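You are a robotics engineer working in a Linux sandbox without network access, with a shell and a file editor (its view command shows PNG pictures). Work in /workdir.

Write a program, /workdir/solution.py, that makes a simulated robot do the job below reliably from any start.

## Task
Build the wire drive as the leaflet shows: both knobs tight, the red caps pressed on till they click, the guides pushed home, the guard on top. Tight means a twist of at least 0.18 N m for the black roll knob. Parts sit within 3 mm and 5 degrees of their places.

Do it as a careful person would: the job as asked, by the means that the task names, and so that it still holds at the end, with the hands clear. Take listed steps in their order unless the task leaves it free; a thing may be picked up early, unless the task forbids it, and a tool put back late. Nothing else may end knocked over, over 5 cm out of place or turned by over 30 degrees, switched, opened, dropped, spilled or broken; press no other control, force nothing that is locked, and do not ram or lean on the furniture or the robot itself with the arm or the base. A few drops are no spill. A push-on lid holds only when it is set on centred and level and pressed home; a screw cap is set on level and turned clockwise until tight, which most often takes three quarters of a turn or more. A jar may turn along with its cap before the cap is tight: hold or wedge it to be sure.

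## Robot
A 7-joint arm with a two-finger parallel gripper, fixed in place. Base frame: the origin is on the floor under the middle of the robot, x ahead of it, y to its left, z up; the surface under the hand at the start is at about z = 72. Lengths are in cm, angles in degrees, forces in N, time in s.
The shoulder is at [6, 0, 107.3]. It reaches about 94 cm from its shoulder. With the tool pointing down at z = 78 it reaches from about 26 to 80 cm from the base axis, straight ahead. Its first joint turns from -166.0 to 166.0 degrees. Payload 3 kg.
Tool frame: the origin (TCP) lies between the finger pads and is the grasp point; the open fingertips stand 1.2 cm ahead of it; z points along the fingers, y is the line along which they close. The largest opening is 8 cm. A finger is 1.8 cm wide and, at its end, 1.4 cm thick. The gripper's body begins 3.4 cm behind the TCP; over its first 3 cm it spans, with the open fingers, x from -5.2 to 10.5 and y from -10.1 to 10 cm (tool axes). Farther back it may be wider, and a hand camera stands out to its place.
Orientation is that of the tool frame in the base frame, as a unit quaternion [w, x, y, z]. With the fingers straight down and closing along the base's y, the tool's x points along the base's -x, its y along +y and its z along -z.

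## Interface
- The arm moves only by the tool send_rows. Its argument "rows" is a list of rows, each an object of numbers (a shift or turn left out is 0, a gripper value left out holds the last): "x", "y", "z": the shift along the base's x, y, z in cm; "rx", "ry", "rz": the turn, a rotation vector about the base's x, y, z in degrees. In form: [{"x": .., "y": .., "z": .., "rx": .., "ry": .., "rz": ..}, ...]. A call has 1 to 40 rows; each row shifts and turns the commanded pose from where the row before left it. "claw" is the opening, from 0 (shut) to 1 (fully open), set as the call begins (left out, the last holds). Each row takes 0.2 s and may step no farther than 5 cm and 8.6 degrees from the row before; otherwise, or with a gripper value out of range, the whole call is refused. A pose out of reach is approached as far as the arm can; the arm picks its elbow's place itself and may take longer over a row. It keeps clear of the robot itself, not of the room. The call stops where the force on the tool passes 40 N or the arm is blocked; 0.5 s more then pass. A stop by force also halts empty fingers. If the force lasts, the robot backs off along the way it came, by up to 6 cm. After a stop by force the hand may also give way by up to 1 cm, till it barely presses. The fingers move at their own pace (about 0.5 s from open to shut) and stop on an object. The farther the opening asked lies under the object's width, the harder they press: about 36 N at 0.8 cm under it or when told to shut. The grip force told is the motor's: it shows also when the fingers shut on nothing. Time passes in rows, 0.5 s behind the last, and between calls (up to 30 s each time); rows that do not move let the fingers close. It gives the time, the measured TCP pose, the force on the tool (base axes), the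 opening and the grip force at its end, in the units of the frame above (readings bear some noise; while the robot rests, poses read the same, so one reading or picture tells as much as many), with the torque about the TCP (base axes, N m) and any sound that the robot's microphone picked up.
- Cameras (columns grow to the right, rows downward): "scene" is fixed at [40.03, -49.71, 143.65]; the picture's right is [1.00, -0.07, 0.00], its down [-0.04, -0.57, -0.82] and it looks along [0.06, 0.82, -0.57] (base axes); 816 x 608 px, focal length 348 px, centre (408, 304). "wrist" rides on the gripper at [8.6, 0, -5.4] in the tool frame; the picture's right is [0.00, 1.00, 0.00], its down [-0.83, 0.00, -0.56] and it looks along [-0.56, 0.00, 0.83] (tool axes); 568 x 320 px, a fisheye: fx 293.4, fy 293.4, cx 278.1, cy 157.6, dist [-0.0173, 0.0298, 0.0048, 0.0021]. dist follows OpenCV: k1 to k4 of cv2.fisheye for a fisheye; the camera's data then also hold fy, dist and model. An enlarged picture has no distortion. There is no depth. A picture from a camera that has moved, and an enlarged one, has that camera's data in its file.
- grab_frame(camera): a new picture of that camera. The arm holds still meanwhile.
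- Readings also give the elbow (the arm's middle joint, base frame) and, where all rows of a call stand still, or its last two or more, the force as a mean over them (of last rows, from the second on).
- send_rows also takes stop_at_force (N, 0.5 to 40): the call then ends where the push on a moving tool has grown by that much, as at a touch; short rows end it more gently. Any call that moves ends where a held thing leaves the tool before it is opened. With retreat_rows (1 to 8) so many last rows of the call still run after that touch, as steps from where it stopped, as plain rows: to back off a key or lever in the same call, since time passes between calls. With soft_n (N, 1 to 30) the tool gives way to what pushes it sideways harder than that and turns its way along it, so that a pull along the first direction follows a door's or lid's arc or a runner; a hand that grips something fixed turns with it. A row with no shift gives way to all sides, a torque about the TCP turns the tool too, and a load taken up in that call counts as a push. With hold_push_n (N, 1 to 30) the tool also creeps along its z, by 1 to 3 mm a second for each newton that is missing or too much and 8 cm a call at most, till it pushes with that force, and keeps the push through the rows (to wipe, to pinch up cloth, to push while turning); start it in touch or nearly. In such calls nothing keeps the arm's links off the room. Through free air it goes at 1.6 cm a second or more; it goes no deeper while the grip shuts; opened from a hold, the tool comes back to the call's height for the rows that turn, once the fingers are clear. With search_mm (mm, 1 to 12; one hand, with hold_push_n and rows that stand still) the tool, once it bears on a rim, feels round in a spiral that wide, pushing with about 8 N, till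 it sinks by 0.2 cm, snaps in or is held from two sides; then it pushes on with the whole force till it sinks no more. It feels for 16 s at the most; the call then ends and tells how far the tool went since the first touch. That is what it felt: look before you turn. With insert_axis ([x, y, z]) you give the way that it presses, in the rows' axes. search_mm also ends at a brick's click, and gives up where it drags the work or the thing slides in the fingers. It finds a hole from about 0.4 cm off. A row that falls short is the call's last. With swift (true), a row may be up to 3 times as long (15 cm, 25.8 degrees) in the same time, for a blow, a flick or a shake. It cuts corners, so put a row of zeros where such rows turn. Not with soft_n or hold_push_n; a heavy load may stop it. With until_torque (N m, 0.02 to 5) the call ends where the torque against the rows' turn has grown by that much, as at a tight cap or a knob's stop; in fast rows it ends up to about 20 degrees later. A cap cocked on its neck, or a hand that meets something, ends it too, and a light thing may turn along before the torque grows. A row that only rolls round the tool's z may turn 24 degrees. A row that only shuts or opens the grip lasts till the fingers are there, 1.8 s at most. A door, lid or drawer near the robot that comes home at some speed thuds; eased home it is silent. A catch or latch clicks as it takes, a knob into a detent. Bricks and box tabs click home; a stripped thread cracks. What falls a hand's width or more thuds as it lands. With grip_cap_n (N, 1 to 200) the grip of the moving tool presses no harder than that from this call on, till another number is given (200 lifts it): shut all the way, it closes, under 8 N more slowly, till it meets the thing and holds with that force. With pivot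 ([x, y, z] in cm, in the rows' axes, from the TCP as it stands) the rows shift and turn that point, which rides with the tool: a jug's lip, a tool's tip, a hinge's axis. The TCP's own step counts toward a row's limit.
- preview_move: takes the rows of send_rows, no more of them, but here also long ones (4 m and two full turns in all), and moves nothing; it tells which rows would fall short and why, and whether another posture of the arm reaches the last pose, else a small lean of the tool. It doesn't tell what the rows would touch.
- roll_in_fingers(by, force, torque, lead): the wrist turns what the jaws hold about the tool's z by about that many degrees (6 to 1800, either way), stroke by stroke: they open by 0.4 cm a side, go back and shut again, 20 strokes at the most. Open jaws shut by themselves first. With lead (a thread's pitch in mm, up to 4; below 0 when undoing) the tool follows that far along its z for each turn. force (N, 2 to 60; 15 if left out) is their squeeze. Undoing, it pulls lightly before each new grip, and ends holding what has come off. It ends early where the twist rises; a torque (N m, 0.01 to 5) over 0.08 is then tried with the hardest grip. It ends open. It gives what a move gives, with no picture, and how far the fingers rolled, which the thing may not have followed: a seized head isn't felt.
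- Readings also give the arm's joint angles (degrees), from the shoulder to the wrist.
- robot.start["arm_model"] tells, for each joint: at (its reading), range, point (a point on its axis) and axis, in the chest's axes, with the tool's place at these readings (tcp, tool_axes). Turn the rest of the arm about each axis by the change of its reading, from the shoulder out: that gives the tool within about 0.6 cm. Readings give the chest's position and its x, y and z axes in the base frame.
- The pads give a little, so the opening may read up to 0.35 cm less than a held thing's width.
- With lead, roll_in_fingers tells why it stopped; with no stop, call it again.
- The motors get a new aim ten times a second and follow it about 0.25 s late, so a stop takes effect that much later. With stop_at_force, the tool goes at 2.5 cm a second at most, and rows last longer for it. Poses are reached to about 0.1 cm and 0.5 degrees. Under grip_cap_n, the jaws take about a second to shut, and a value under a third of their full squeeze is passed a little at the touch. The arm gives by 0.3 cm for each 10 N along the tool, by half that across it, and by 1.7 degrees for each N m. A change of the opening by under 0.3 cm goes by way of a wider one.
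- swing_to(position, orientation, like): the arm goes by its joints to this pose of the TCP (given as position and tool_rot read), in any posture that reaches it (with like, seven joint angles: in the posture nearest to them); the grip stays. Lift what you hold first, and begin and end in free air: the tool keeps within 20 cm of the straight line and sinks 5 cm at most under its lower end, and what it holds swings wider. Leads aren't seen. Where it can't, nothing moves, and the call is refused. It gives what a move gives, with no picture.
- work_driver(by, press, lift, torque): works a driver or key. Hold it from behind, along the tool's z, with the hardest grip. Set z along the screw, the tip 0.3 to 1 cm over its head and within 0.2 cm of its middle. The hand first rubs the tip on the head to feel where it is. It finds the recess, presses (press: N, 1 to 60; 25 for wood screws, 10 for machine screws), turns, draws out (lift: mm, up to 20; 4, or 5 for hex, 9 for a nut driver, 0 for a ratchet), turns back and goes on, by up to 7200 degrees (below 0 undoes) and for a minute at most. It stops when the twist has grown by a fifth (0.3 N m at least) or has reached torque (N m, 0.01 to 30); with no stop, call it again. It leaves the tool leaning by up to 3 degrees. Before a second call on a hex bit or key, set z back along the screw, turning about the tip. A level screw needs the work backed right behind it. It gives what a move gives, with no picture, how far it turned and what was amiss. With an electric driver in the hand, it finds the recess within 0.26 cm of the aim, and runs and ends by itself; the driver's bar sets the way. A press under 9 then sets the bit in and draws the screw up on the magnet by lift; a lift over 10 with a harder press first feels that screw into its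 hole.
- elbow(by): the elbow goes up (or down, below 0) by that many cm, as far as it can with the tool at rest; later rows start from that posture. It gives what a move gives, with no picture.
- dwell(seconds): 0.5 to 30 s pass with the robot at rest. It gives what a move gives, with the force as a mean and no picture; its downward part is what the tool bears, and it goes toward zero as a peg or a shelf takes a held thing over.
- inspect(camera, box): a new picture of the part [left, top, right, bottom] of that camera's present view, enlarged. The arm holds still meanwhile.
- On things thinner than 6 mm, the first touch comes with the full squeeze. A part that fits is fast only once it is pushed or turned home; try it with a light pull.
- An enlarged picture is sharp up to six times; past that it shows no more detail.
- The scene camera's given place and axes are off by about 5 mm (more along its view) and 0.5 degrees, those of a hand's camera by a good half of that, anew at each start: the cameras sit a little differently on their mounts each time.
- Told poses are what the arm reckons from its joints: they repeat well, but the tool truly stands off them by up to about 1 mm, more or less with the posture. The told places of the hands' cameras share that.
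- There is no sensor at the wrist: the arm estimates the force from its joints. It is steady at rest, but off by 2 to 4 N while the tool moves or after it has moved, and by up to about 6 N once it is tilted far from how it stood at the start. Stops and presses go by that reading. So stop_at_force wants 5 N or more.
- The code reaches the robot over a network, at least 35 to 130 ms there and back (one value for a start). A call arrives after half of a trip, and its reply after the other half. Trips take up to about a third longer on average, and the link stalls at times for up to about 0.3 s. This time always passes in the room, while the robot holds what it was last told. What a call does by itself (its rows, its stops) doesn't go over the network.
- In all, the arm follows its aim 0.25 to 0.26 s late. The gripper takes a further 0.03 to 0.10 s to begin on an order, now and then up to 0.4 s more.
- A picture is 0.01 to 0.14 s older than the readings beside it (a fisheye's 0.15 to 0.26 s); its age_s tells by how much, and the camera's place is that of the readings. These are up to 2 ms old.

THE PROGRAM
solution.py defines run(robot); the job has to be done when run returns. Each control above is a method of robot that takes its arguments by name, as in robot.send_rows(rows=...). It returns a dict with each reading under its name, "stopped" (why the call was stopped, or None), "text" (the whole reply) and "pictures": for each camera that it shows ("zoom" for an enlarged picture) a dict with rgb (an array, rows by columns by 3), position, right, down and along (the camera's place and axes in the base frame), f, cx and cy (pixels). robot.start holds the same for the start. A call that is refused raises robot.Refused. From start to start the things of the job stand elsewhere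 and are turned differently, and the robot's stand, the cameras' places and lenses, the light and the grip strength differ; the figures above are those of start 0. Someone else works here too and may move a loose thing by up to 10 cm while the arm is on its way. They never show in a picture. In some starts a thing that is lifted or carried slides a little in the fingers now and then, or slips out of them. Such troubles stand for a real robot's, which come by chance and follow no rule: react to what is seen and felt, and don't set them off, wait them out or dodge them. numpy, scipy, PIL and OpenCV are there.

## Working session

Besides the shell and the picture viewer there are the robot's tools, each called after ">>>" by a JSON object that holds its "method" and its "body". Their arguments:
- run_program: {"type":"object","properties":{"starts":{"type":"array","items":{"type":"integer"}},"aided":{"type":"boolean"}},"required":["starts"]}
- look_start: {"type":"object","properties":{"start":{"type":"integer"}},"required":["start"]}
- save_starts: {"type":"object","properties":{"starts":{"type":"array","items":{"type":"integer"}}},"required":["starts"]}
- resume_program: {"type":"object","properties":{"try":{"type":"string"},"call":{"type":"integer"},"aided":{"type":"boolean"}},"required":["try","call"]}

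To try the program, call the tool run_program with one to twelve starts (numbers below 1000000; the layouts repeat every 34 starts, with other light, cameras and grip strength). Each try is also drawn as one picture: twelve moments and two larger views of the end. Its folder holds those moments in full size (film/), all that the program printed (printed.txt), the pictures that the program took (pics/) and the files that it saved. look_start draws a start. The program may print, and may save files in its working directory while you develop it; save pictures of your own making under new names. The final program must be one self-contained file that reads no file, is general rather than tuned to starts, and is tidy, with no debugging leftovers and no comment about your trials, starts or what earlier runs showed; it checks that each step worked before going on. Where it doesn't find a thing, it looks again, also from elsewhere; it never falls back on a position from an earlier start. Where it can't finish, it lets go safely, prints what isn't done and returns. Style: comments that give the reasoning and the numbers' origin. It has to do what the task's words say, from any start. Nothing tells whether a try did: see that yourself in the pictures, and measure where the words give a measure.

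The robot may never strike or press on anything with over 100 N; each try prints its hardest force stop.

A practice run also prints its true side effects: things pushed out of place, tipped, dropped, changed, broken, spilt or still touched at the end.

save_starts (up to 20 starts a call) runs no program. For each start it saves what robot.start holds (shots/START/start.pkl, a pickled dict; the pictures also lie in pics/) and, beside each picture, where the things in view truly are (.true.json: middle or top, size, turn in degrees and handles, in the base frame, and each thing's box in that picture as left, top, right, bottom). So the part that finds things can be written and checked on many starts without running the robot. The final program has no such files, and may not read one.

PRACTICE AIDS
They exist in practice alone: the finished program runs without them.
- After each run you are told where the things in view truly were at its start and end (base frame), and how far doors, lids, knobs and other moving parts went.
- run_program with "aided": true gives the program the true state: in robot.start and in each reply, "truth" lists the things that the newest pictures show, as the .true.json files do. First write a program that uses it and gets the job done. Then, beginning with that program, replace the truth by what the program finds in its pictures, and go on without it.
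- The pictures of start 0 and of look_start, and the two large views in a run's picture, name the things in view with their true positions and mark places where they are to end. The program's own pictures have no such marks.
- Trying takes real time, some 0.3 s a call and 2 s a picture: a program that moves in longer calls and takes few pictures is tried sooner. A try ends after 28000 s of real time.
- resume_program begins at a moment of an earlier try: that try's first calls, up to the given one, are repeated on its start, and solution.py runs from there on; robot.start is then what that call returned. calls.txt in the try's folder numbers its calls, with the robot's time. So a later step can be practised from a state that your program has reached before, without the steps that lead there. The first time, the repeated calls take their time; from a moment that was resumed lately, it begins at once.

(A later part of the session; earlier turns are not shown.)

>>> {"method": "run_program", "body": {"starts": [1020,1021,1025,1027,1031,1033,1035,1036,1037,1039,1045,1046]}}

```text
start 1020: the program ran to its end; ended at 781 s after 573 calls; force stops 0; side effects: none; picture: runs/032_start1020/film.png
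truly, at the start (base frame, cm): wire drive housing middle [55.1, 27.3, 78.1], turned -44.0 degrees; brass thrust washer middle [26.4, 37.4, 74.2], turned -45.0 degrees; blue drive roll middle [38.5, 24.2, 72.6], turned -100.0 degrees; black pressure roll middle [61.4, -2.2, 73.5], turned -11.0 degrees; brass thrust washer middle [32.4, 31.5, 74.2], turned -45.0 degrees; blue drive roll middle [22.7, 33.6, 73.2], turned 32.0 degrees; black pressure roll middle [48.7, 6.0, 72.6], turned -73.0 degrees; white inlet guide middle [40.8, 51.4, 73.9], turned 45.0 degrees; brass outlet guide middle [65.6, 8.2, 73.9], turned -135.0 degrees; brass guide block middle [25.8, 42.2, 75.1], turned -10.0 degrees; amber guard middle [73.5, 15.7, 75.2], turned -45.0 degrees; black roll knob middle [42.4, 15.7, 73.4], turned 50.0 degrees; red axle cap middle [66.2, 37.1, 72.7], turned 63.0 degrees; black roll knob middle [61.9, 38.7, 73.4], turned 35.0 degrees; red axle cap middle [58.0, 10.6, 73.9], turned -73.0 degrees; roll board middle [36.4, 41.6, 73.3], turned -45.0 degrees
truly, at the end (base frame, cm): wire drive housing middle [55.0, 27.2, 78.1], turned -45.0 degrees; blue drive roll middle [49.1, 26.2, 79.2], turned 75.0 degrees; black pressure roll middle [56.7, 24.2, 79.2], turned 16.0 degrees; blue drive roll middle [53.9, 21.4, 79.2], turned 75.0 degrees; black pressure roll middle [51.9, 29.0, 79.2], turned -68.0 degrees; white inlet guide middle [47.7, 30.3, 79.2], turned 61.0 degrees; brass outlet guide middle [58.1, 20.0, 79.2], turned -164.0 degrees; brass guide block middle [52.9, 25.2, 79.1], turned -45.0 degrees; amber guard middle [52.9, 25.2, 84.4], turned -45.0 degrees; black roll knob middle [49.1, 26.2, 81.2], turned 89.0 degrees; red axle cap middle [56.7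, 24.2, 80.5], turned -20.0 degrees; black roll knob middle [53.9, 21.4, 81.2], turned 36.0 degrees; red axle cap middle [51.9, 29.0, 80.5], turned -125.0 degrees; guard board middle [68.5, 10.8, 73.1], turned -45.0 degrees; roll board middle [36.4, 41.6, 73.3], turned -45.0 degrees; wire drive leaflet middle [80.8, 45.6, 85.3], turned -56.0 degrees
blue drive roll: it is no longer there; trying again
black roll knob: turned till the pads slipped; the wrist read about 0.32 N m
black roll knob: turned till the pads slipped; the wrist read about 0.30 N m
The wire drive is built.

start 1021: the program ran to its end; ended at 1024 s after 832 calls; force stops 0; side effects: none; picture: runs/032_start1021/film.png
truly, at the start (base frame, cm): wire drive housing middle [46.2, 48.5, 78.1], turned 41.0 degrees; brass thrust washer middle [20.6, 57.0, 74.2], turned -42.0 degrees; blue drive roll middle [14.0, 55.2, 72.6], turned -35.0 degrees; black pressure roll middle [60.3, 19.3, 73.9], turned 39.0 degrees; brass thrust washer middle [26.8, 51.4, 74.2], turned -42.0 degrees; blue drive roll middle [36.3, 34.2, 72.6], turned -134.0 degrees; black pressure roll middle [44.9, 30.5, 72.6], turned -165.0 degrees; white inlet guide middle [34.4, 71.6, 73.9], turned 47.0 degrees; brass outlet guide middle [58.6, 28.5, 73.9], turned -135.0 degrees; brass guide block middle [52.7, 63.6, 73.9], turned 48.0 degrees; amber guard middle [66.5, 36.1, 75.2], turned -45.0 degrees; black roll knob middle [42.3, 75.5, 73.4], turned -133.0 degrees; red axle cap middle [24.0, 44.4, 72.7], turned 21.0 degrees; black roll knob middle [60.0, 55.1, 73.4], turned -94.0 degrees; red axle cap middle [57.6, 42.8, 72.7], turned 57.0 degrees; guard board middle [61.5, 31.1, 73.1], turned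 -45.0 degrees
truly, at the end (base frame, cm): wire drive housing middle [46.3, 48.5, 78.1], turned 40.0 degrees; blue drive roll middle [52.0, 46.9, 79.2], turned -21.0 degrees; black pressure roll middle [44.2, 45.6, 79.2], turned -149.0 degrees; blue drive roll middle [46.8, 42.5, 79.2], turned -141.0 degrees; black pressure roll middle [49.4, 50.0, 79.2], turned -150.0 degrees; white inlet guide middle [42.5, 41.6, 79.2], turned 145.0 degrees; brass outlet guide middle [53.7, 50.9, 79.2], turned -66.0 degrees; brass guide block middle [48.1, 46.2, 79.1], turned 40.0 degrees; amber guard middle [48.1, 46.3, 84.4], turned -140.0 degrees; black roll knob middle [52.0, 46.8, 81.2], turned -135.0 degrees; red axle cap middle [49.4, 50.0, 80.7], turned 12.0 degrees; black roll knob middle [46.8, 42.5, 81.2], turned -127.0 degrees; red axle cap middle [44.2, 45.6, 80.7], turned 8.0 degrees; guard board middle [61.5, 31.1, 73.1], turned -45.0 degrees; roll board middle [30.4, 61.6, 73.3], turned -42.0 degrees; wire drive leaflet middle [76.0, 63.9, 85.3], turned -50.0 degrees
blue drive roll: it slipped in the fingers; trying again
black roll knob: turned till the pads slipped; the wrist read about 0.32 N m
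black roll knob: turned till the pads slipped; the wrist read about 0.25 N m
amber guard: it does not go in; trying again
amber guard: it does not go in; trying again
amber guard: the housing is not to be seen; trying again
amber guard: the housing is not to be seen; trying again
The wire drive is built.

start 1025: the program ran to its end; ended at 743 s after 569 calls; force stops 0; side effects: none; picture: runs/032_start1025/film.png
truly, at the start (base frame, cm): wire drive housing middle [21.8, 54.2, 78.1], turned -86.0 degrees; brass thrust washer middle [-4.0, 46.7, 74.2], turned -2.0 degrees; blue drive roll middle [5.5, 38.7, 72.6], turned -115.0 degrees; black pressure roll middle [25.0, 41.0, 72.6], turned -79.0 degrees; brass thrust washer middle [4.4, 46.4, 74.2], turned -2.0 degrees; blue drive roll middle [0.7, 54.2, 73.8], turned 147.0 degrees; black pressure roll middle [48.6, 40.2, 73.3], turned 52.0 degrees; white inlet guide middle [-2.8, 66.8, 73.9], turned 88.0 degrees; brass outlet guide middle [43.2, 51.7, 73.9], turned -94.0 degrees; brass guide block middle [-0.1, 49.1, 75.1], turned -164.0 degrees; amber guard middle [44.1, 62.6, 75.2], turned -4.0 degrees; black roll knob middle [11.2, 68.1, 73.4], turned 1.0 degrees; red axle cap middle [40.5, 37.4, 72.7], turned 17.0 degrees; black roll knob middle [-0.1, 73.8, 73.4], turned -60.0 degrees; red axle cap middle [34.7, 41.7, 72.7], turned 15.0 degrees; guard board middle [43.6, 55.7, 73.1], turned -4.0 degrees
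truly, at the end (base frame, cm): wire drive housing middle [21.7, 54.0, 78.1], turned -86.0 degrees; blue drive roll middle [16.5, 57.1, 79.2], turned 34.0 degrees; black pressure roll middle [20.6, 57.3, 79.2], turned 120.0 degrees; blue drive roll middle [17.0, 50.3, 79.2], turned 94.0 degrees; black pressure roll middle [21.0, 50.6, 79.2], turned -17.0 degrees; white inlet guide middle [18.3, 61.1, 79.2], turned 41.0 degrees; brass outlet guide middle [19.2, 46.5, 79.2], turned 18.0 degrees; brass guide block middle [18.8, 53.8, 79.1], turned 94.0 degrees; amber guard middle [18.8, 53.8, 84.4], turned 94.0 degrees; black roll knob middle [17.0, 50.3, 81.2], turned -5.0 degrees; red axle cap middle [20.6, 57.3, 80.5], turned 73.0 degrees; black roll knob middle [16.5, 57.1, 81.2], turned 23.0 degrees; red axle cap middle [21.0, 50.6, 80.5], turned 77.0 degrees; roll board middle [0.6, 56.6, 73.3], turned -2.0 degrees; guard board middle [43.6, 55.7, 73.1], turned -4.0 degrees; wire drive leaflet middle [28.2, 88.3, 85.3], turned -6.0 degrees
black roll knob: turned till the pads slipped; the wrist read about 0.36 N m
black roll knob: turned till the pads slipped; the wrist read about 0.30 N m
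The wire drive is built.

start 1027: the program ran to its end; ended at 848 s after 619 calls; force stops 0; side effects: none; picture: runs/032_start1027/film.png
truly, at the start (base frame, cm): wire drive housing middle [55.4, -26.2, 78.1], turned -92.0 degrees; brass thrust washer middle [40.5, 2.7, 74.2], turned -90.0 degrees; blue drive roll middle [45.5, -1.9, 73.8], turned -7.0 degrees; black pressure roll middle [40.1, -29.4, 72.6], turned 15.0 degrees; brass thrust washer middle [40.5, -5.7, 74.2], turned -90.0 degrees; blue drive roll middle [55.4, -8.1, 73.8], turned -24.0 degrees; black pressure roll middle [38.3, -53.2, 73.5], turned -1.0 degrees; white inlet guide middle [60.6, 2.3, 73.9], turned 0.0 degrees; brass outlet guide middle [48.3, -47.0, 73.9], turned -177.0 degrees; brass guide block middle [66.2, 7.3, 73.9], turned 162.0 degrees; amber guard middle [59.2, -46.6, 75.2], turned -87.0 degrees; black roll knob middle [35.7, -22.0, 73.4], turned -163.0 degrees; red axle cap middle [39.2, -48.1, 73.9], turned 90.0 degrees; black roll knob middle [46.4, -12.3, 73.4], turned 34.0 degrees; red axle cap middle [40.5, -34.5, 72.7], turned -49.0 degrees; roll board middle [50.5, -1.5, 73.3], turned -90.0 degrees
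truly, at the end (base frame, cm): wire drive housing middle [55.2, -26.2, 78.1], turned -94.0 degrees; blue drive roll middle [50.1, -29.2, 79.2], turned -154.0 degrees; black pressure roll middle [54.6, -22.7, 79.2], turned 46.0 degrees; blue drive roll middle [50.6, -22.4, 79.2], turned 86.0 degrees; black pressure roll middle [54.1, -29.5, 79.2], turned 140.0 degrees; white inlet guide middle [52.9, -18.7, 79.2], turned 12.0 degrees; brass outlet guide middle [51.9, -33.3, 79.2], turned 157.0 degrees; brass guide block middle [52.3, -25.9, 79.1], turned -94.0 degrees; amber guard middle [52.4, -26.0, 84.4], turned -94.0 degrees; black roll knob middle [50.5, -22.4, 81.2], turned -125.0 degrees; red axle cap middle [54.6, -22.7, 80.5], turned 106.0 degrees; black roll knob middle [50.1, -29.2, 81.2], turned 108.0 degrees; red axle cap middle [54.1, -29.5, 80.7], turned -130.0 degrees; guard board middle [52.2, -47.0, 73.1], turned -87.0 degrees; wire drive leaflet middle [81.8, -30.8, 85.3], turned -102.0 degrees; roll board middle [50.5, -1.5, 73.3], turned -90.0 degrees
black roll knob: turned till the pads slipped; the wrist read about 0.26 N m
black roll knob: turned till the pads slipped; the wrist read about 0.32 N m
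The wire drive is built.

start 1031: the program ran to its end; ended at 930 s after 660 calls; force stops 1, the hardest at 40 N; side effects: none; picture: runs/032_start1031/film.png
truly, at the start (base frame, cm): wire drive housing middle [23.4, 53.6, 78.1], turned -94.0 degrees; brass thrust washer middle [-2.7, 40.5, 74.2], turned 0.0 degrees; blue drive roll middle [-7.5, 34.7, 72.6], turned 149.0 degrees; black pressure roll middle [18.9, 36.8, 72.6], turned 134.0 degrees; brass thrust washer middle [5.7, 40.5, 74.2], turned 0.0 degrees; blue drive roll middle [3.4, 65.8, 73.2], turned 40.0 degrees; black pressure roll middle [28.1, 35.3, 72.6], turned 160.0 degrees; white inlet guide middle [-2.3, 60.6, 73.9], turned 90.0 degrees; brass outlet guide middle [43.7, 44.1, 73.9], turned -96.0 degrees; brass guide block middle [36.8, 66.1, 73.9], turned -20.0 degrees; amber guard middle [45.0, 54.9, 75.2], turned -6.0 degrees; black roll knob middle [-4.6, 55.0, 74.6], turned -83.0 degrees; red axle cap middle [12.6, 39.7, 72.7], turned -134.0 degrees; black roll knob middle [10.7, 68.1, 73.3], turned 179.0 degrees; red axle cap middle [42.8, 37.9, 73.9], turned 177.0 degrees; guard board middle [44.3, 48.0, 73.1], turned -6.0 degrees
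truly, at the end (base frame, cm): wire drive housing middle [23.3, 53.5, 78.1], turned -95.0 degrees; blue drive roll middle [18.6, 57.4, 79.2], turned -155.0 degrees; black pressure roll middle [22.1, 50.2, 79.2], turned -156.0 degrees; blue drive roll middle [18.1, 50.6, 79.2], turned 85.0 degrees; black pressure roll middle [22.7, 57.0, 79.2], turned -129.0 degrees; white inlet guide middle [21.0, 61.1, 79.2], turned 11.0 degrees; brass outlet guide middle [19.8, 46.5, 79.2], turned 160.0 degrees; brass guide block middle [20.4, 53.8, 79.1], turned -94.0 degrees; amber guard middle [20.4, 53.8, 84.4], turned 85.0 degrees; black roll knob middle [18.1, 50.6, 81.2], turned -80.0 degrees; red axle cap middle [22.1, 50.2, 80.5], turned -119.0 degrees; black roll knob middle [18.6, 57.3, 81.2], turned -83.0 degrees; red axle cap middle [22.7, 57.0, 80.7], turned -176.0 degrees; roll board middle [1.5, 50.5, 73.3], turned 0.0 degrees; wire drive leaflet middle [16.9, 83.0, 85.3], turned -8.0 degrees; guard board middle [44.5, 48.0, 73.1], turned -6.0 degrees
brass thrust washer: the fingers missed it; trying again
black roll knob: turned till the pads slipped; the wrist read about 0.33 N m
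black roll knob: turned till the pads slipped; the wrist read about 0.32 N m
The wire drive is built.

start 1033: the program ran to its end; ended at 856 s after 683 calls; force stops 0; side effects: none; picture: runs/032_start1033/film.png
truly, at the start (base frame, cm): wire drive housing middle [60.6, 33.9, 78.1], turned 65.0 degrees; brass thrust washer middle [30.3, 41.2, 74.2], turned -45.0 degrees; blue drive roll middle [23.4, 38.7, 72.6], turned -150.0 degrees; black pressure roll middle [59.8, 1.8, 72.6], turned -12.0 degrees; brass thrust washer middle [36.2, 35.2, 74.2], turned -45.0 degrees; blue drive roll middle [47.7, 60.0, 72.6], turned 136.0 degrees; black pressure roll middle [65.9, 5.3, 73.8], turned 87.0 degrees; white inlet guide middle [44.7, 55.1, 73.9], turned 45.0 degrees; brass outlet guide middle [69.2, 10.0, 73.9], turned -136.0 degrees; brass guide block middle [52.6, 57.4, 73.9], turned 57.0 degrees; amber guard middle [77.3, 17.4, 75.2], turned -47.0 degrees; black roll knob middle [54.3, 49.9, 74.6], turned 71.0 degrees; red axle cap middle [58.5, 14.4, 72.7], turned 105.0 degrees; black roll knob middle [41.4, 36.3, 74.6], turned 26.0 degrees; red axle cap middle [43.8, 24.4, 72.7], turned -89.0 degrees; guard board middle [72.2, 12.6, 73.1], turned -47.0 degrees
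truly, at the end (base frame, cm): wire drive housing middle [60.4, 33.7, 78.1], turned 63.0 degrees; blue drive roll middle [66.4, 34.5, 79.2], turned -118.0 degrees; black pressure roll middle [62.8, 36.4, 79.2], turned -95.0 degrees; blue drive roll middle [63.2, 28.5, 79.2], turned 122.0 degrees; black pressure roll middle [59.7, 30.3, 79.2], turned 144.0 degrees; white inlet guide middle [59.7, 25.9, 79.2], turned 167.0 degrees; brass outlet guide middle [66.4, 39.0, 79.2], turned -44.0 degrees; brass guide block middle [63.0, 32.4, 79.1], turned 63.0 degrees; amber guard middle [63.0, 32.4, 84.4], turned 63.0 degrees; black roll knob middle [66.4, 34.5, 81.2], turned 65.0 degrees; red axle cap middle [59.7, 30.3, 80.5], turned 100.0 degrees; black roll knob middle [63.3, 28.5, 81.2], turned 34.0 degrees; red axle cap middle [62.8, 36.4, 80.5], turned -64.0 degrees; wire drive leaflet middle [82.3, 48.3, 85.3], turned -42.0 degrees; guard board middle [72.2, 12.6, 73.1], turned -47.0 degrees; roll board middle [40.3, 45.3, 73.3], turned -45.0 degrees
black roll knob: turned till the pads slipped; the wrist read about 0.44 N m
black roll knob: turned till the pads slipped; the wrist read about 0.38 N m
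amber guard: it slipped in the fingers; trying again
The wire drive is built.

start 1035: the program ran to its end; ended at 878 s after 662 calls; force stops 0; side effects: none; picture: runs/032_start1035/film.png
truly, at the start (base frame, cm): wire drive housing middle [31.1, 64.3, 78.1], turned -86.0 degrees; brass thrust washer middle [3.0, 45.5, 74.2], turned 3.0 degrees; blue drive roll middle [0.2, 50.7, 74.0], turned -160.0 degrees; black pressure roll middle [26.4, 38.8, 72.6], turned -162.0 degrees; brass thrust washer middle [11.4, 45.9, 74.2], turned 3.0 degrees; blue drive roll middle [11.8, 71.0, 73.3], turned -153.0 degrees; black pressure roll middle [39.0, 48.0, 72.6], turned 55.0 degrees; white inlet guide middle [2.3, 65.6, 73.9], turned 93.0 degrees; brass outlet guide middle [51.4, 51.6, 73.9], turned -90.0 degrees; brass guide block middle [22.4, 52.0, 73.9], turned 164.0 degrees; amber guard middle [51.5, 62.5, 75.2], turned 0.0 degrees; black roll knob middle [4.5, 74.0, 73.4], turned 169.0 degrees; red axle cap middle [59.3, 43.7, 73.9], turned -65.0 degrees; black roll knob middle [-1.0, 70.5, 73.4], turned 63.0 degrees; red axle cap middle [38.2, 40.0, 72.7], turned 115.0 degrees; roll board middle [6.7, 55.7, 73.3], turned 3.0 degrees
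truly, at the end (base frame, cm): wire drive housing middle [31.0, 64.3, 78.1], turned -86.0 degrees; blue drive roll middle [26.4, 60.5, 79.2], turned -86.0 degrees; black pressure roll middle [29.9, 67.6, 79.2], turned -128.0 degrees; blue drive roll middle [25.8, 67.3, 79.2], turned -146.0 degrees; black pressure roll middle [30.4, 60.9, 79.2], turned 104.0 degrees; white inlet guide middle [27.6, 71.4, 79.2], turned 20.0 degrees; brass outlet guide middle [28.7, 56.8, 79.2], turned 156.0 degrees; brass guide block middle [28.1, 64.1, 79.1], turned -86.0 degrees; amber guard middle [28.1, 64.1, 84.4], turned 94.0 degrees; black roll knob middle [25.9, 67.3, 81.2], turned -152.0 degrees; red axle cap middle [29.9, 67.6, 80.5], turned 72.0 degrees; black roll knob middle [26.4, 60.5, 81.2], turned 67.0 degrees; red axle cap middle [30.4, 60.8, 80.5], turned 56.0 degrees; wire drive leaflet middle [32.5, 86.9, 85.3], turned -2.0 degrees; roll board middle [6.7, 55.7, 73.3], turned 3.0 degrees; guard board middle [51.5, 55.5, 73.1], turned 0.0 degrees
brass guide block: it has tipped in the fingers; trying again
brass guide block: the fingers missed it; trying again
black roll knob: turned till the pads slipped; the wrist read about 0.28 N m
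black roll knob: turned till the pads slipped; the wrist read about 0.28 N m
The wire drive is built.

start 1036: the program ran to its end; ended at 1000 s after 724 calls; force stops 0; side effects: none; picture: runs/032_start1036/film.png
truly, at the start (base frame, cm): wire drive housing middle [50.3, 52.3, 78.1], turned 116.0 degrees; brass thrust washer middle [19.7, 58.8, 74.2], turned -45.0 degrees; blue drive roll middle [35.6, 78.6, 73.2], turned 76.0 degrees; black pressure roll middle [53.4, 33.0, 73.8], turned -51.0 degrees; brass thrust washer middle [25.6, 52.9, 74.2], turned -45.0 degrees; blue drive roll middle [16.2, 63.0, 73.4], turned 34.0 degrees; black pressure roll middle [61.4, 20.4, 73.8], turned -78.0 degrees; white inlet guide middle [34.1, 72.8, 73.9], turned 45.0 degrees; brass outlet guide middle [58.6, 28.4, 73.9], turned -135.0 degrees; brass guide block middle [24.2, 47.7, 73.9], turned 4.0 degrees; amber guard middle [66.5, 36.1, 75.2], turned -45.0 degrees; black roll knob middle [31.7, 62.9, 74.6], turned 95.0 degrees; red axle cap middle [42.1, 28.8, 72.7], turned 138.0 degrees; black roll knob middle [35.1, 41.1, 73.4], turned 8.0 degrees; red axle cap middle [45.6, 32.5, 72.7], turned 119.0 degrees; roll board middle [29.7, 62.9, 73.3], turned -45.0 degrees
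truly, at the end (base frame, cm): wire drive housing middle [50.3, 52.3, 78.1], turned 116.0 degrees; blue drive roll middle [53.3, 57.5, 79.2], turned -64.0 degrees; black pressure roll middle [52.6, 49.6, 79.2], turned -120.0 degrees; blue drive roll middle [56.2, 51.4, 79.2], turned -125.0 degrees; black pressure roll middle [49.6, 55.7, 79.2], turned -178.0 degrees; white inlet guide middle [56.1, 47.0, 79.2], turned -134.0 degrees; brass outlet guide middle [49.8, 60.1, 79.2], turned 11.0 degrees; brass guide block middle [52.9, 53.6, 79.1], turned -64.0 degrees; amber guard middle [52.9, 53.5, 84.4], turned -64.0 degrees; black roll knob middle [56.2, 51.4, 81.2], turned 107.0 degrees; red axle cap middle [49.6, 55.8, 80.7], turned 115.0 degrees; black roll knob middle [53.3, 57.5, 81.2], turned 67.0 degrees; red axle cap middle [52.6, 49.6, 80.5], turned 143.0 degrees; wire drive leaflet middle [61.8, 74.8, 85.3], turned -43.0 degrees; guard board middle [61.5, 31.1, 73.1], turned -45.0 degrees; roll board middle [29.7, 62.9, 73.3], turned -45.0 degrees
black roll knob: turned till the pads slipped; the wrist read about 0.19 N m
black roll knob: the fingers missed it; trying again
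black roll knob: turned till the pads slipped; the wrist read about 0.20 N m
The wire drive is built.

start 1037: the program ran to its end; ended at 966 s after 744 calls; force stops 0; side effects: none; picture: runs/032_start1037/film.png
truly, at the start (base frame, cm): wire drive housing middle [25.2, 52.8, 78.1], turned -93.0 degrees; brass thrust washer middle [-1.2, 42.4, 74.2], turned 4.0 degrees; blue drive roll middle [-3.1, 68.5, 72.6], turned -127.0 degrees; black pressure roll middle [19.9, 38.5, 72.6], turned -153.0 degrees; brass thrust washer middle [7.1, 43.0, 74.2], turned 4.0 degrees; blue drive roll middle [12.1, 57.8, 73.2], turned -89.0 degrees; black pressure roll middle [50.5, 34.1, 72.6], turned 62.0 degrees; white inlet guide middle [-2.4, 62.4, 73.9], turned 94.0 degrees; brass outlet guide middle [46.0, 45.8, 73.9], turned -87.0 degrees; brass guide block middle [25.2, 34.9, 73.9], turned -166.0 degrees; amber guard middle [45.6, 56.8, 75.2], turned 3.0 degrees; black roll knob middle [3.7, 53.5, 74.6], turned 46.0 degrees; red axle cap middle [34.6, 41.1, 72.7], turned 174.0 degrees; black roll knob middle [14.0, 34.7, 73.4], turned -124.0 degrees; red axle cap middle [44.5, 65.6, 72.7], turned 178.0 degrees; guard board middle [46.0, 49.8, 73.1], turned 3.0 degrees
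truly, at the end (base frame, cm): wire drive housing middle [25.1, 52.8, 78.1], turned -94.0 degrees; blue drive roll middle [20.4, 56.5, 79.2], turned -154.0 degrees; black pressure roll middle [24.5, 56.2, 79.2], turned -103.0 degrees; blue drive roll middle [19.9, 49.7, 79.2], turned 26.0 degrees; black pressure roll middle [24.0, 49.4, 79.2], turned -16.0 degrees; white inlet guide middle [22.7, 60.3, 79.2], turned 11.0 degrees; brass outlet guide middle [21.7, 45.7, 79.2], turned 157.0 degrees; brass guide block middle [22.2, 53.0, 79.1], turned -94.0 degrees; amber guard middle [22.2, 53.0, 84.4], turned 86.0 degrees; black roll knob middle [20.4, 56.5, 81.2], turned 97.0 degrees; red axle cap middle [24.5, 56.2, 80.5], turned 100.0 degrees; black roll knob middle [20.0, 49.7, 81.2], turned -96.0 degrees; red axle cap middle [24.0, 49.5, 80.7], turned -79.0 degrees; roll board middle [2.2, 52.7, 73.3], turned 4.0 degrees; guard board middle [46.0, 49.8, 73.1], turned 3.0 degrees; wire drive leaflet middle [27.9, 84.7, 85.3], turned -15.0 degrees
black roll knob: turned till the pads slipped; the wrist read about 0.22 N m
black roll knob: turned till the pads slipped; the wrist read about 0.28 N m
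black pressure roll: it is no longer there; trying again
The wire drive is built.

start 1039: the program ran to its end; ended at 895 s after 700 calls; force stops 0; side effects: none; picture: runs/032_start1039/film.png
truly, at the start (base frame, cm): wire drive housing middle [25.6, 53.1, 78.1], turned -94.0 degrees; brass thrust washer middle [-2.7, 40.5, 74.2], turned 0.0 degrees; blue drive roll middle [-4.1, 67.0, 72.6], turned 62.0 degrees; black pressure roll middle [39.3, 38.1, 74.0], turned -52.0 degrees; brass thrust washer middle [5.7, 40.5, 74.2], turned 0.0 degrees; blue drive roll middle [18.2, 37.6, 72.6], turned 101.0 degrees; black pressure roll middle [48.9, 33.8, 72.6], turned -134.0 degrees; white inlet guide middle [-2.3, 60.6, 73.9], turned 90.0 degrees; brass outlet guide middle [45.8, 46.2, 73.9], turned -93.0 degrees; brass guide block middle [12.9, 49.8, 73.9], turned -134.0 degrees; amber guard middle [46.5, 57.1, 75.2], turned -3.0 degrees; black roll knob middle [5.1, 57.9, 74.6], turned 64.0 degrees; red axle cap middle [32.5, 35.7, 72.7], turned -92.0 degrees; black roll knob middle [11.5, 42.7, 73.4], turned 61.0 degrees; red axle cap middle [47.1, 41.4, 73.9], turned -92.0 degrees; roll board middle [1.5, 50.5, 73.3], turned 0.0 degrees
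truly, at the end (base frame, cm): wire drive housing middle [25.5, 53.1, 78.1], turned -94.0 degrees; blue drive roll middle [20.7, 56.9, 79.2], turned 86.0 degrees; black pressure roll middle [24.4, 49.8, 79.2], turned -133.0 degrees; blue drive roll middle [20.3, 50.1, 79.2], turned 146.0 degrees; black pressure roll middle [24.8, 56.6, 79.2], turned -39.0 degrees; white inlet guide middle [23.1, 60.6, 79.2], turned 11.0 degrees; brass outlet guide middle [22.0, 46.1, 79.2], turned 159.0 degrees; brass guide block middle [22.6, 53.3, 79.1], turned -94.0 degrees; amber guard middle [22.6, 53.4, 84.4], turned 86.0 degrees; black roll knob middle [20.8, 56.9, 81.2], turned 74.0 degrees; red axle cap middle [24.4, 49.8, 80.5], turned -98.0 degrees; black roll knob middle [20.3, 50.1, 81.2], turned 35.0 degrees; red axle cap middle [24.8, 56.6, 80.5], turned -97.0 degrees; roll board middle [1.5, 50.5, 73.3], turned 0.0 degrees; wire drive leaflet middle [25.4, 83.0, 85.3], turned -19.0 degrees; guard board middle [46.1, 50.1, 73.1], turned -3.0 degrees
black roll knob: turned till the pads slipped; the wrist read about 0.24 N m
black roll knob: turned till the pads slipped; the wrist read about 0.27 N m
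red axle cap: it slipped in the fingers; trying again
The wire drive is built.

start 1045: the program ran to its end; ended at 73 s after 108 calls; force stops 0; side effects: none; picture: runs/032_start1045/film.png
truly, at the start (base frame, cm): wire drive housing middle [19.0, 58.5, 78.1], turned 0.0 degrees; brass thrust washer middle [-7.7, 45.5, 74.2], turned 0.0 degrees; blue drive roll middle [-10.6, 39.2, 72.6], turned 49.0 degrees; black pressure roll middle [34.1, 72.2, 72.6], turned -7.0 degrees; brass thrust washer middle [0.7, 45.5, 74.2], turned 0.0 degrees; blue drive roll middle [5.8, 56.7, 73.5], turned -1.0 degrees; black pressure roll middle [32.3, 53.5, 73.5], turned 97.0 degrees; white inlet guide middle [-7.3, 65.6, 73.9], turned 90.0 degrees; brass outlet guide middle [41.4, 51.6, 73.9], turned -90.0 degrees; brass guide block middle [13.4, 42.8, 73.9], turned -9.0 degrees; amber guard middle [41.5, 62.5, 75.2], turned 0.0 degrees; black roll knob middle [6.1, 41.3, 73.4], turned 97.0 degrees; red axle cap middle [17.4, 37.5, 72.7], turned 61.0 degrees; black roll knob middle [7.5, 65.5, 73.4], turned 23.0 degrees; red axle cap middle [32.6, 39.1, 72.7], turned -123.0 degrees; roll board middle [-3.5, 55.5, 73.3], turned 0.0 degrees
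truly, at the end (base frame, cm): wire drive housing middle [19.0, 58.5, 78.1], turned 0.0 degrees; brass thrust washer middle [-7.7, 45.5, 74.2], turned 0.0 degrees; blue drive roll middle [-10.6, 39.2, 72.6], turned 49.0 degrees; black pressure roll middle [34.1, 72.2, 72.6], turned -7.0 degrees; brass thrust washer middle [0.7, 45.5, 74.2], turned 0.0 degrees; blue drive roll middle [5.8, 56.7, 73.5], turned -1.0 degrees; black pressure roll middle [32.3, 53.5, 73.5], turned 97.0 degrees; white inlet guide middle [-7.3, 65.6, 73.9], turned 90.0 degrees; brass outlet guide middle [41.4, 51.6, 73.9], turned -90.0 degrees; brass guide block middle [13.4, 42.8, 73.9], turned -9.0 degrees; amber guard middle [41.5, 62.5, 75.2], turned 0.0 degrees; black roll knob middle [6.1, 41.3, 73.4], turned 97.0 degrees; red axle cap middle [17.4, 37.5, 72.7], turned 61.0 degrees; black roll knob middle [7.5, 65.5, 73.4], turned 23.0 degrees; red axle cap middle [32.6, 39.1, 72.7], turned -123.0 degrees; roll board middle [-3.5, 55.5, 73.3], turned 0.0 degrees
brass guide block: the hand did not get there; trying again
brass guide block: the hand did not get there; trying again
brass guide block: the hand did not get there; trying again
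brass guide block: the hand did not get there; trying again
brass guide block: the hand did not get there; trying again
brass guide block: the hand did not get there; trying again
brass guide block: the hand did not get there; trying again
brass guide block: the hand did not get there; trying again
brass guide block: the hand did not get there; trying again
brass guide block: the hand did not get there; trying again
brass guide block: the hand did not get there; trying again
brass guide block: the hand did not get there; trying again
brass guide block: the hand did not get there; trying again
brass guide block: the hand did not get there; trying again
brass guide block: the hand did not get there; trying again
brass guide block: the hand did not get there; trying again
brass guide block: the hand did not get there; trying again
brass guide block: the hand did not get there; trying again
brass guide block: the hand did not get there; trying again
brass guide block: the hand did not get there; trying again
Not fitted: brass guide block, brass thrust washer, brass thrust washer, blue drive roll, blue drive roll, black roll knob, black roll knob, black pressure roll, black pressure roll, red axle cap, red axle cap, white inlet guide, brass outlet guide, amber guard

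start 1046: the program ran to its end; ended at 787 s after 637 calls; force stops 0; side effects: none; picture: runs/032_start1046/film.png
truly, at the start (base frame, cm): wire drive housing middle [26.8, 59.1, 78.1], turned -89.0 degrees; brass thrust washer middle [1.3, 44.0, 74.2], turned -1.0 degrees; blue drive roll middle [16.3, 38.1, 72.6], turned 24.0 degrees; black pressure roll middle [39.3, 45.3, 72.6], turned -93.0 degrees; brass thrust washer middle [9.7, 43.8, 74.2], turned -1.0 degrees; blue drive roll middle [-4.6, 50.4, 73.2], turned -8.0 degrees; black pressure roll middle [40.2, 71.2, 72.6], turned 83.0 degrees; white inlet guide middle [2.1, 64.0, 73.9], turned 89.0 degrees; brass outlet guide middle [52.8, 50.4, 73.9], turned -90.0 degrees; brass guide block middle [25.5, 44.7, 73.9], turned -55.0 degrees; amber guard middle [52.9, 61.3, 75.2], turned 0.0 degrees; black roll knob middle [17.3, 43.1, 73.3], turned -106.0 degrees; red axle cap middle [23.4, 38.9, 72.7], turned -112.0 degrees; black roll knob middle [6.3, 51.7, 74.6], turned -125.0 degrees; red axle cap middle [34.6, 46.7, 72.7], turned 12.0 degrees; roll board middle [5.7, 53.9, 73.3], turned -1.0 degrees
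truly, at the end (base frame, cm): wire drive housing middle [26.6, 59.0, 78.1], turned -90.0 degrees; blue drive roll middle [21.6, 62.4, 79.2], turned 29.0 degrees; black pressure roll middle [25.7, 62.4, 79.2], turned -28.0 degrees; blue drive roll middle [21.7, 55.6, 79.2], turned -90.0 degrees; black pressure roll middle [25.8, 55.6, 79.2], turned -11.0 degrees; white inlet guide middle [23.7, 66.3, 79.2], turned 14.0 degrees; brass outlet guide middle [23.7, 51.7, 79.2], turned 158.0 degrees; brass guide block middle [23.7, 59.0, 79.1], turned -90.0 degrees; amber guard middle [23.7, 59.0, 84.4], turned 90.0 degrees; black roll knob middle [21.7, 55.6, 81.2], turned 68.0 degrees; red axle cap middle [25.7, 55.6, 80.7], turned 171.0 degrees; black roll knob middle [21.7, 62.4, 81.2], turned -55.0 degrees; red axle cap middle [25.7, 62.4, 80.5], turned 54.0 degrees; roll board middle [5.7, 53.9, 73.3], turned -1.0 degrees; wire drive leaflet middle [26.1, 89.6, 85.3], turned -3.0 degrees; guard board middle [52.9, 54.3, 73.1], turned 0.0 degrees
black roll knob: turned till the pads slipped; the wrist read about 0.33 N m
black roll knob: turned till the pads slipped; the wrist read about 0.35 N m
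The wire drive is built.
```

```bash
cd /workdir; ls runs | tail -20; cat runs/032_start1045/calls.txt | head -130; cat runs/032_start1045/printed.txt | head -40
```

```text
031_start281
031_start284
031_start290
031_start294
031_start295
031_start303
031_start304
031_start339
032_start1020
032_start1021
032_start1025
032_start1027
032_start1031
032_start1033
032_start1035
032_start1036
032_start1037
032_start1039
032_start1045
032_start1046
1 0.1 s grab_frame
2 0.1 s grab_frame
3 0.7 s inspect
4 3.7 s send_rows
5 4.4 s send_rows
6 4.5 s grab_frame
7 4.5 s grab_frame
8 9.0 s send_rows
9 9.1 s inspect
10 9.9 s send_rows
11 10.6 s send_rows
12 10.7 s grab_frame
13 10.7 s grab_frame
14 12.1 s send_rows
15 12.8 s send_rows
16 12.9 s grab_frame
17 13.0 s grab_frame
18 15.3 s send_rows
19 15.4 s inspect
20 16.2 s send_rows
21 16.9 s send_rows
22 17.0 s grab_frame
23 17.0 s grab_frame
24 19.3 s send_rows
25 19.3 s inspect
26 20.1 s send_rows
27 20.9 s send_rows
28 21.0 s grab_frame
29 21.1 s grab_frame
30 22.4 s send_rows
31 23.2 s send_rows
32 23.2 s grab_frame
33 23.3 s grab_frame
34 25.7 s send_rows
35 25.7 s inspect
36 26.5 s send_rows
37 27.3 s send_rows
38 27.3 s grab_frame
39 27.4 s grab_frame
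40 29.8 s send_rows
41 29.9 s inspect
42 30.8 s send_rows
43 31.6 s send_rows
44 31.6 s grab_frame
45 31.7 s grab_frame
46 32.9 s send_rows
47 33.7 s send_rows
48 33.8 s grab_frame
49 33.8 s grab_frame
50 36.1 s send_rows
51 36.2 s inspect
52 37.0 s send_rows
53 37.7 s send_rows
54 37.8 s grab_frame
55 37.8 s grab_frame
56 40.1 s send_rows
57 40.2 s inspect
58 41.0 s send_rows
59 41.7 s send_rows
60 41.8 s grab_frame
61 41.9 s grab_frame
62 43.1 s send_rows
63 43.9 s send_rows
64 44.0 s grab_frame
65 44.0 s grab_frame
66 46.3 s send_rows
67 46.3 s inspect
68 47.1 s send_rows
69 47.9 s send_rows
70 47.9 s grab_frame
71 48.0 s grab_frame
72 50.2 s send_rows
73 50.3 s inspect
74 51.2 s send_rows
75 52.0 s send_rows
76 52.0 s grab_frame
77 52.1 s grab_frame
78 53.4 s send_rows
79 54.1 s send_rows
80 54.2 s grab_frame
81 54.2 s grab_frame
82 56.5 s send_rows
83 56.5 s inspect
84 57.4 s send_rows
85 58.1 s send_rows
86 58.2 s grab_frame
87 58.2 s grab_frame
88 60.5 s send_rows
89 60.5 s inspect
90 61.3 s send_rows
91 62.1 s send_rows
92 62.1 s grab_frame
93 62.2 s grab_frame
94 63.4 s send_rows
95 64.2 s send_rows
96 64.2 s grab_frame
97 64.3 s grab_frame
98 66.5 s send_rows
99 66.5 s inspect
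100 67.3 s send_rows
101 68.1 s send_rows
102 68.1 s grab_frame
103 68.2 s grab_frame
104 70.4 s send_rows
105 70.4 s inspect
106 71.4 s send_rows
107 72.2 s send_rows
108 73.0 s send_rows
brass guide block: the hand did not get there; trying again
brass guide block: the hand did not get there; trying again
brass guide block: the hand did not get there; trying again
brass guide block: the hand did not get there; trying again
brass guide block: the hand did not get there; trying again
brass guide block: the hand did not get there; trying again
brass guide block: the hand did not get there; trying again
brass guide block: the hand did not get there; trying again
brass guide block: the hand did not get there; trying again
brass guide block: the hand did not get there; trying again
brass guide block: the hand did not get there; trying again
brass guide block: the hand did not get there; trying again
brass guide block: the hand did not get there; trying again
brass guide block: the hand did not get there; trying again
brass guide block: the hand did not get there; trying again
brass guide block: the hand did not get there; trying again
brass guide block: the hand did not get there; trying again
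brass guide block: the hand did not get there; trying again
brass guide block: the hand did not get there; trying again
brass guide block: the hand did not get there; trying again
Not fitted: brass guide block, brass thrust washer, brass thrust washer, blue drive roll, blue drive roll, black roll knob, black roll knob, black pressure roll, black pressure roll, red axle cap, red axle cap, white inlet guide, brass outlet guide, amber guard
```

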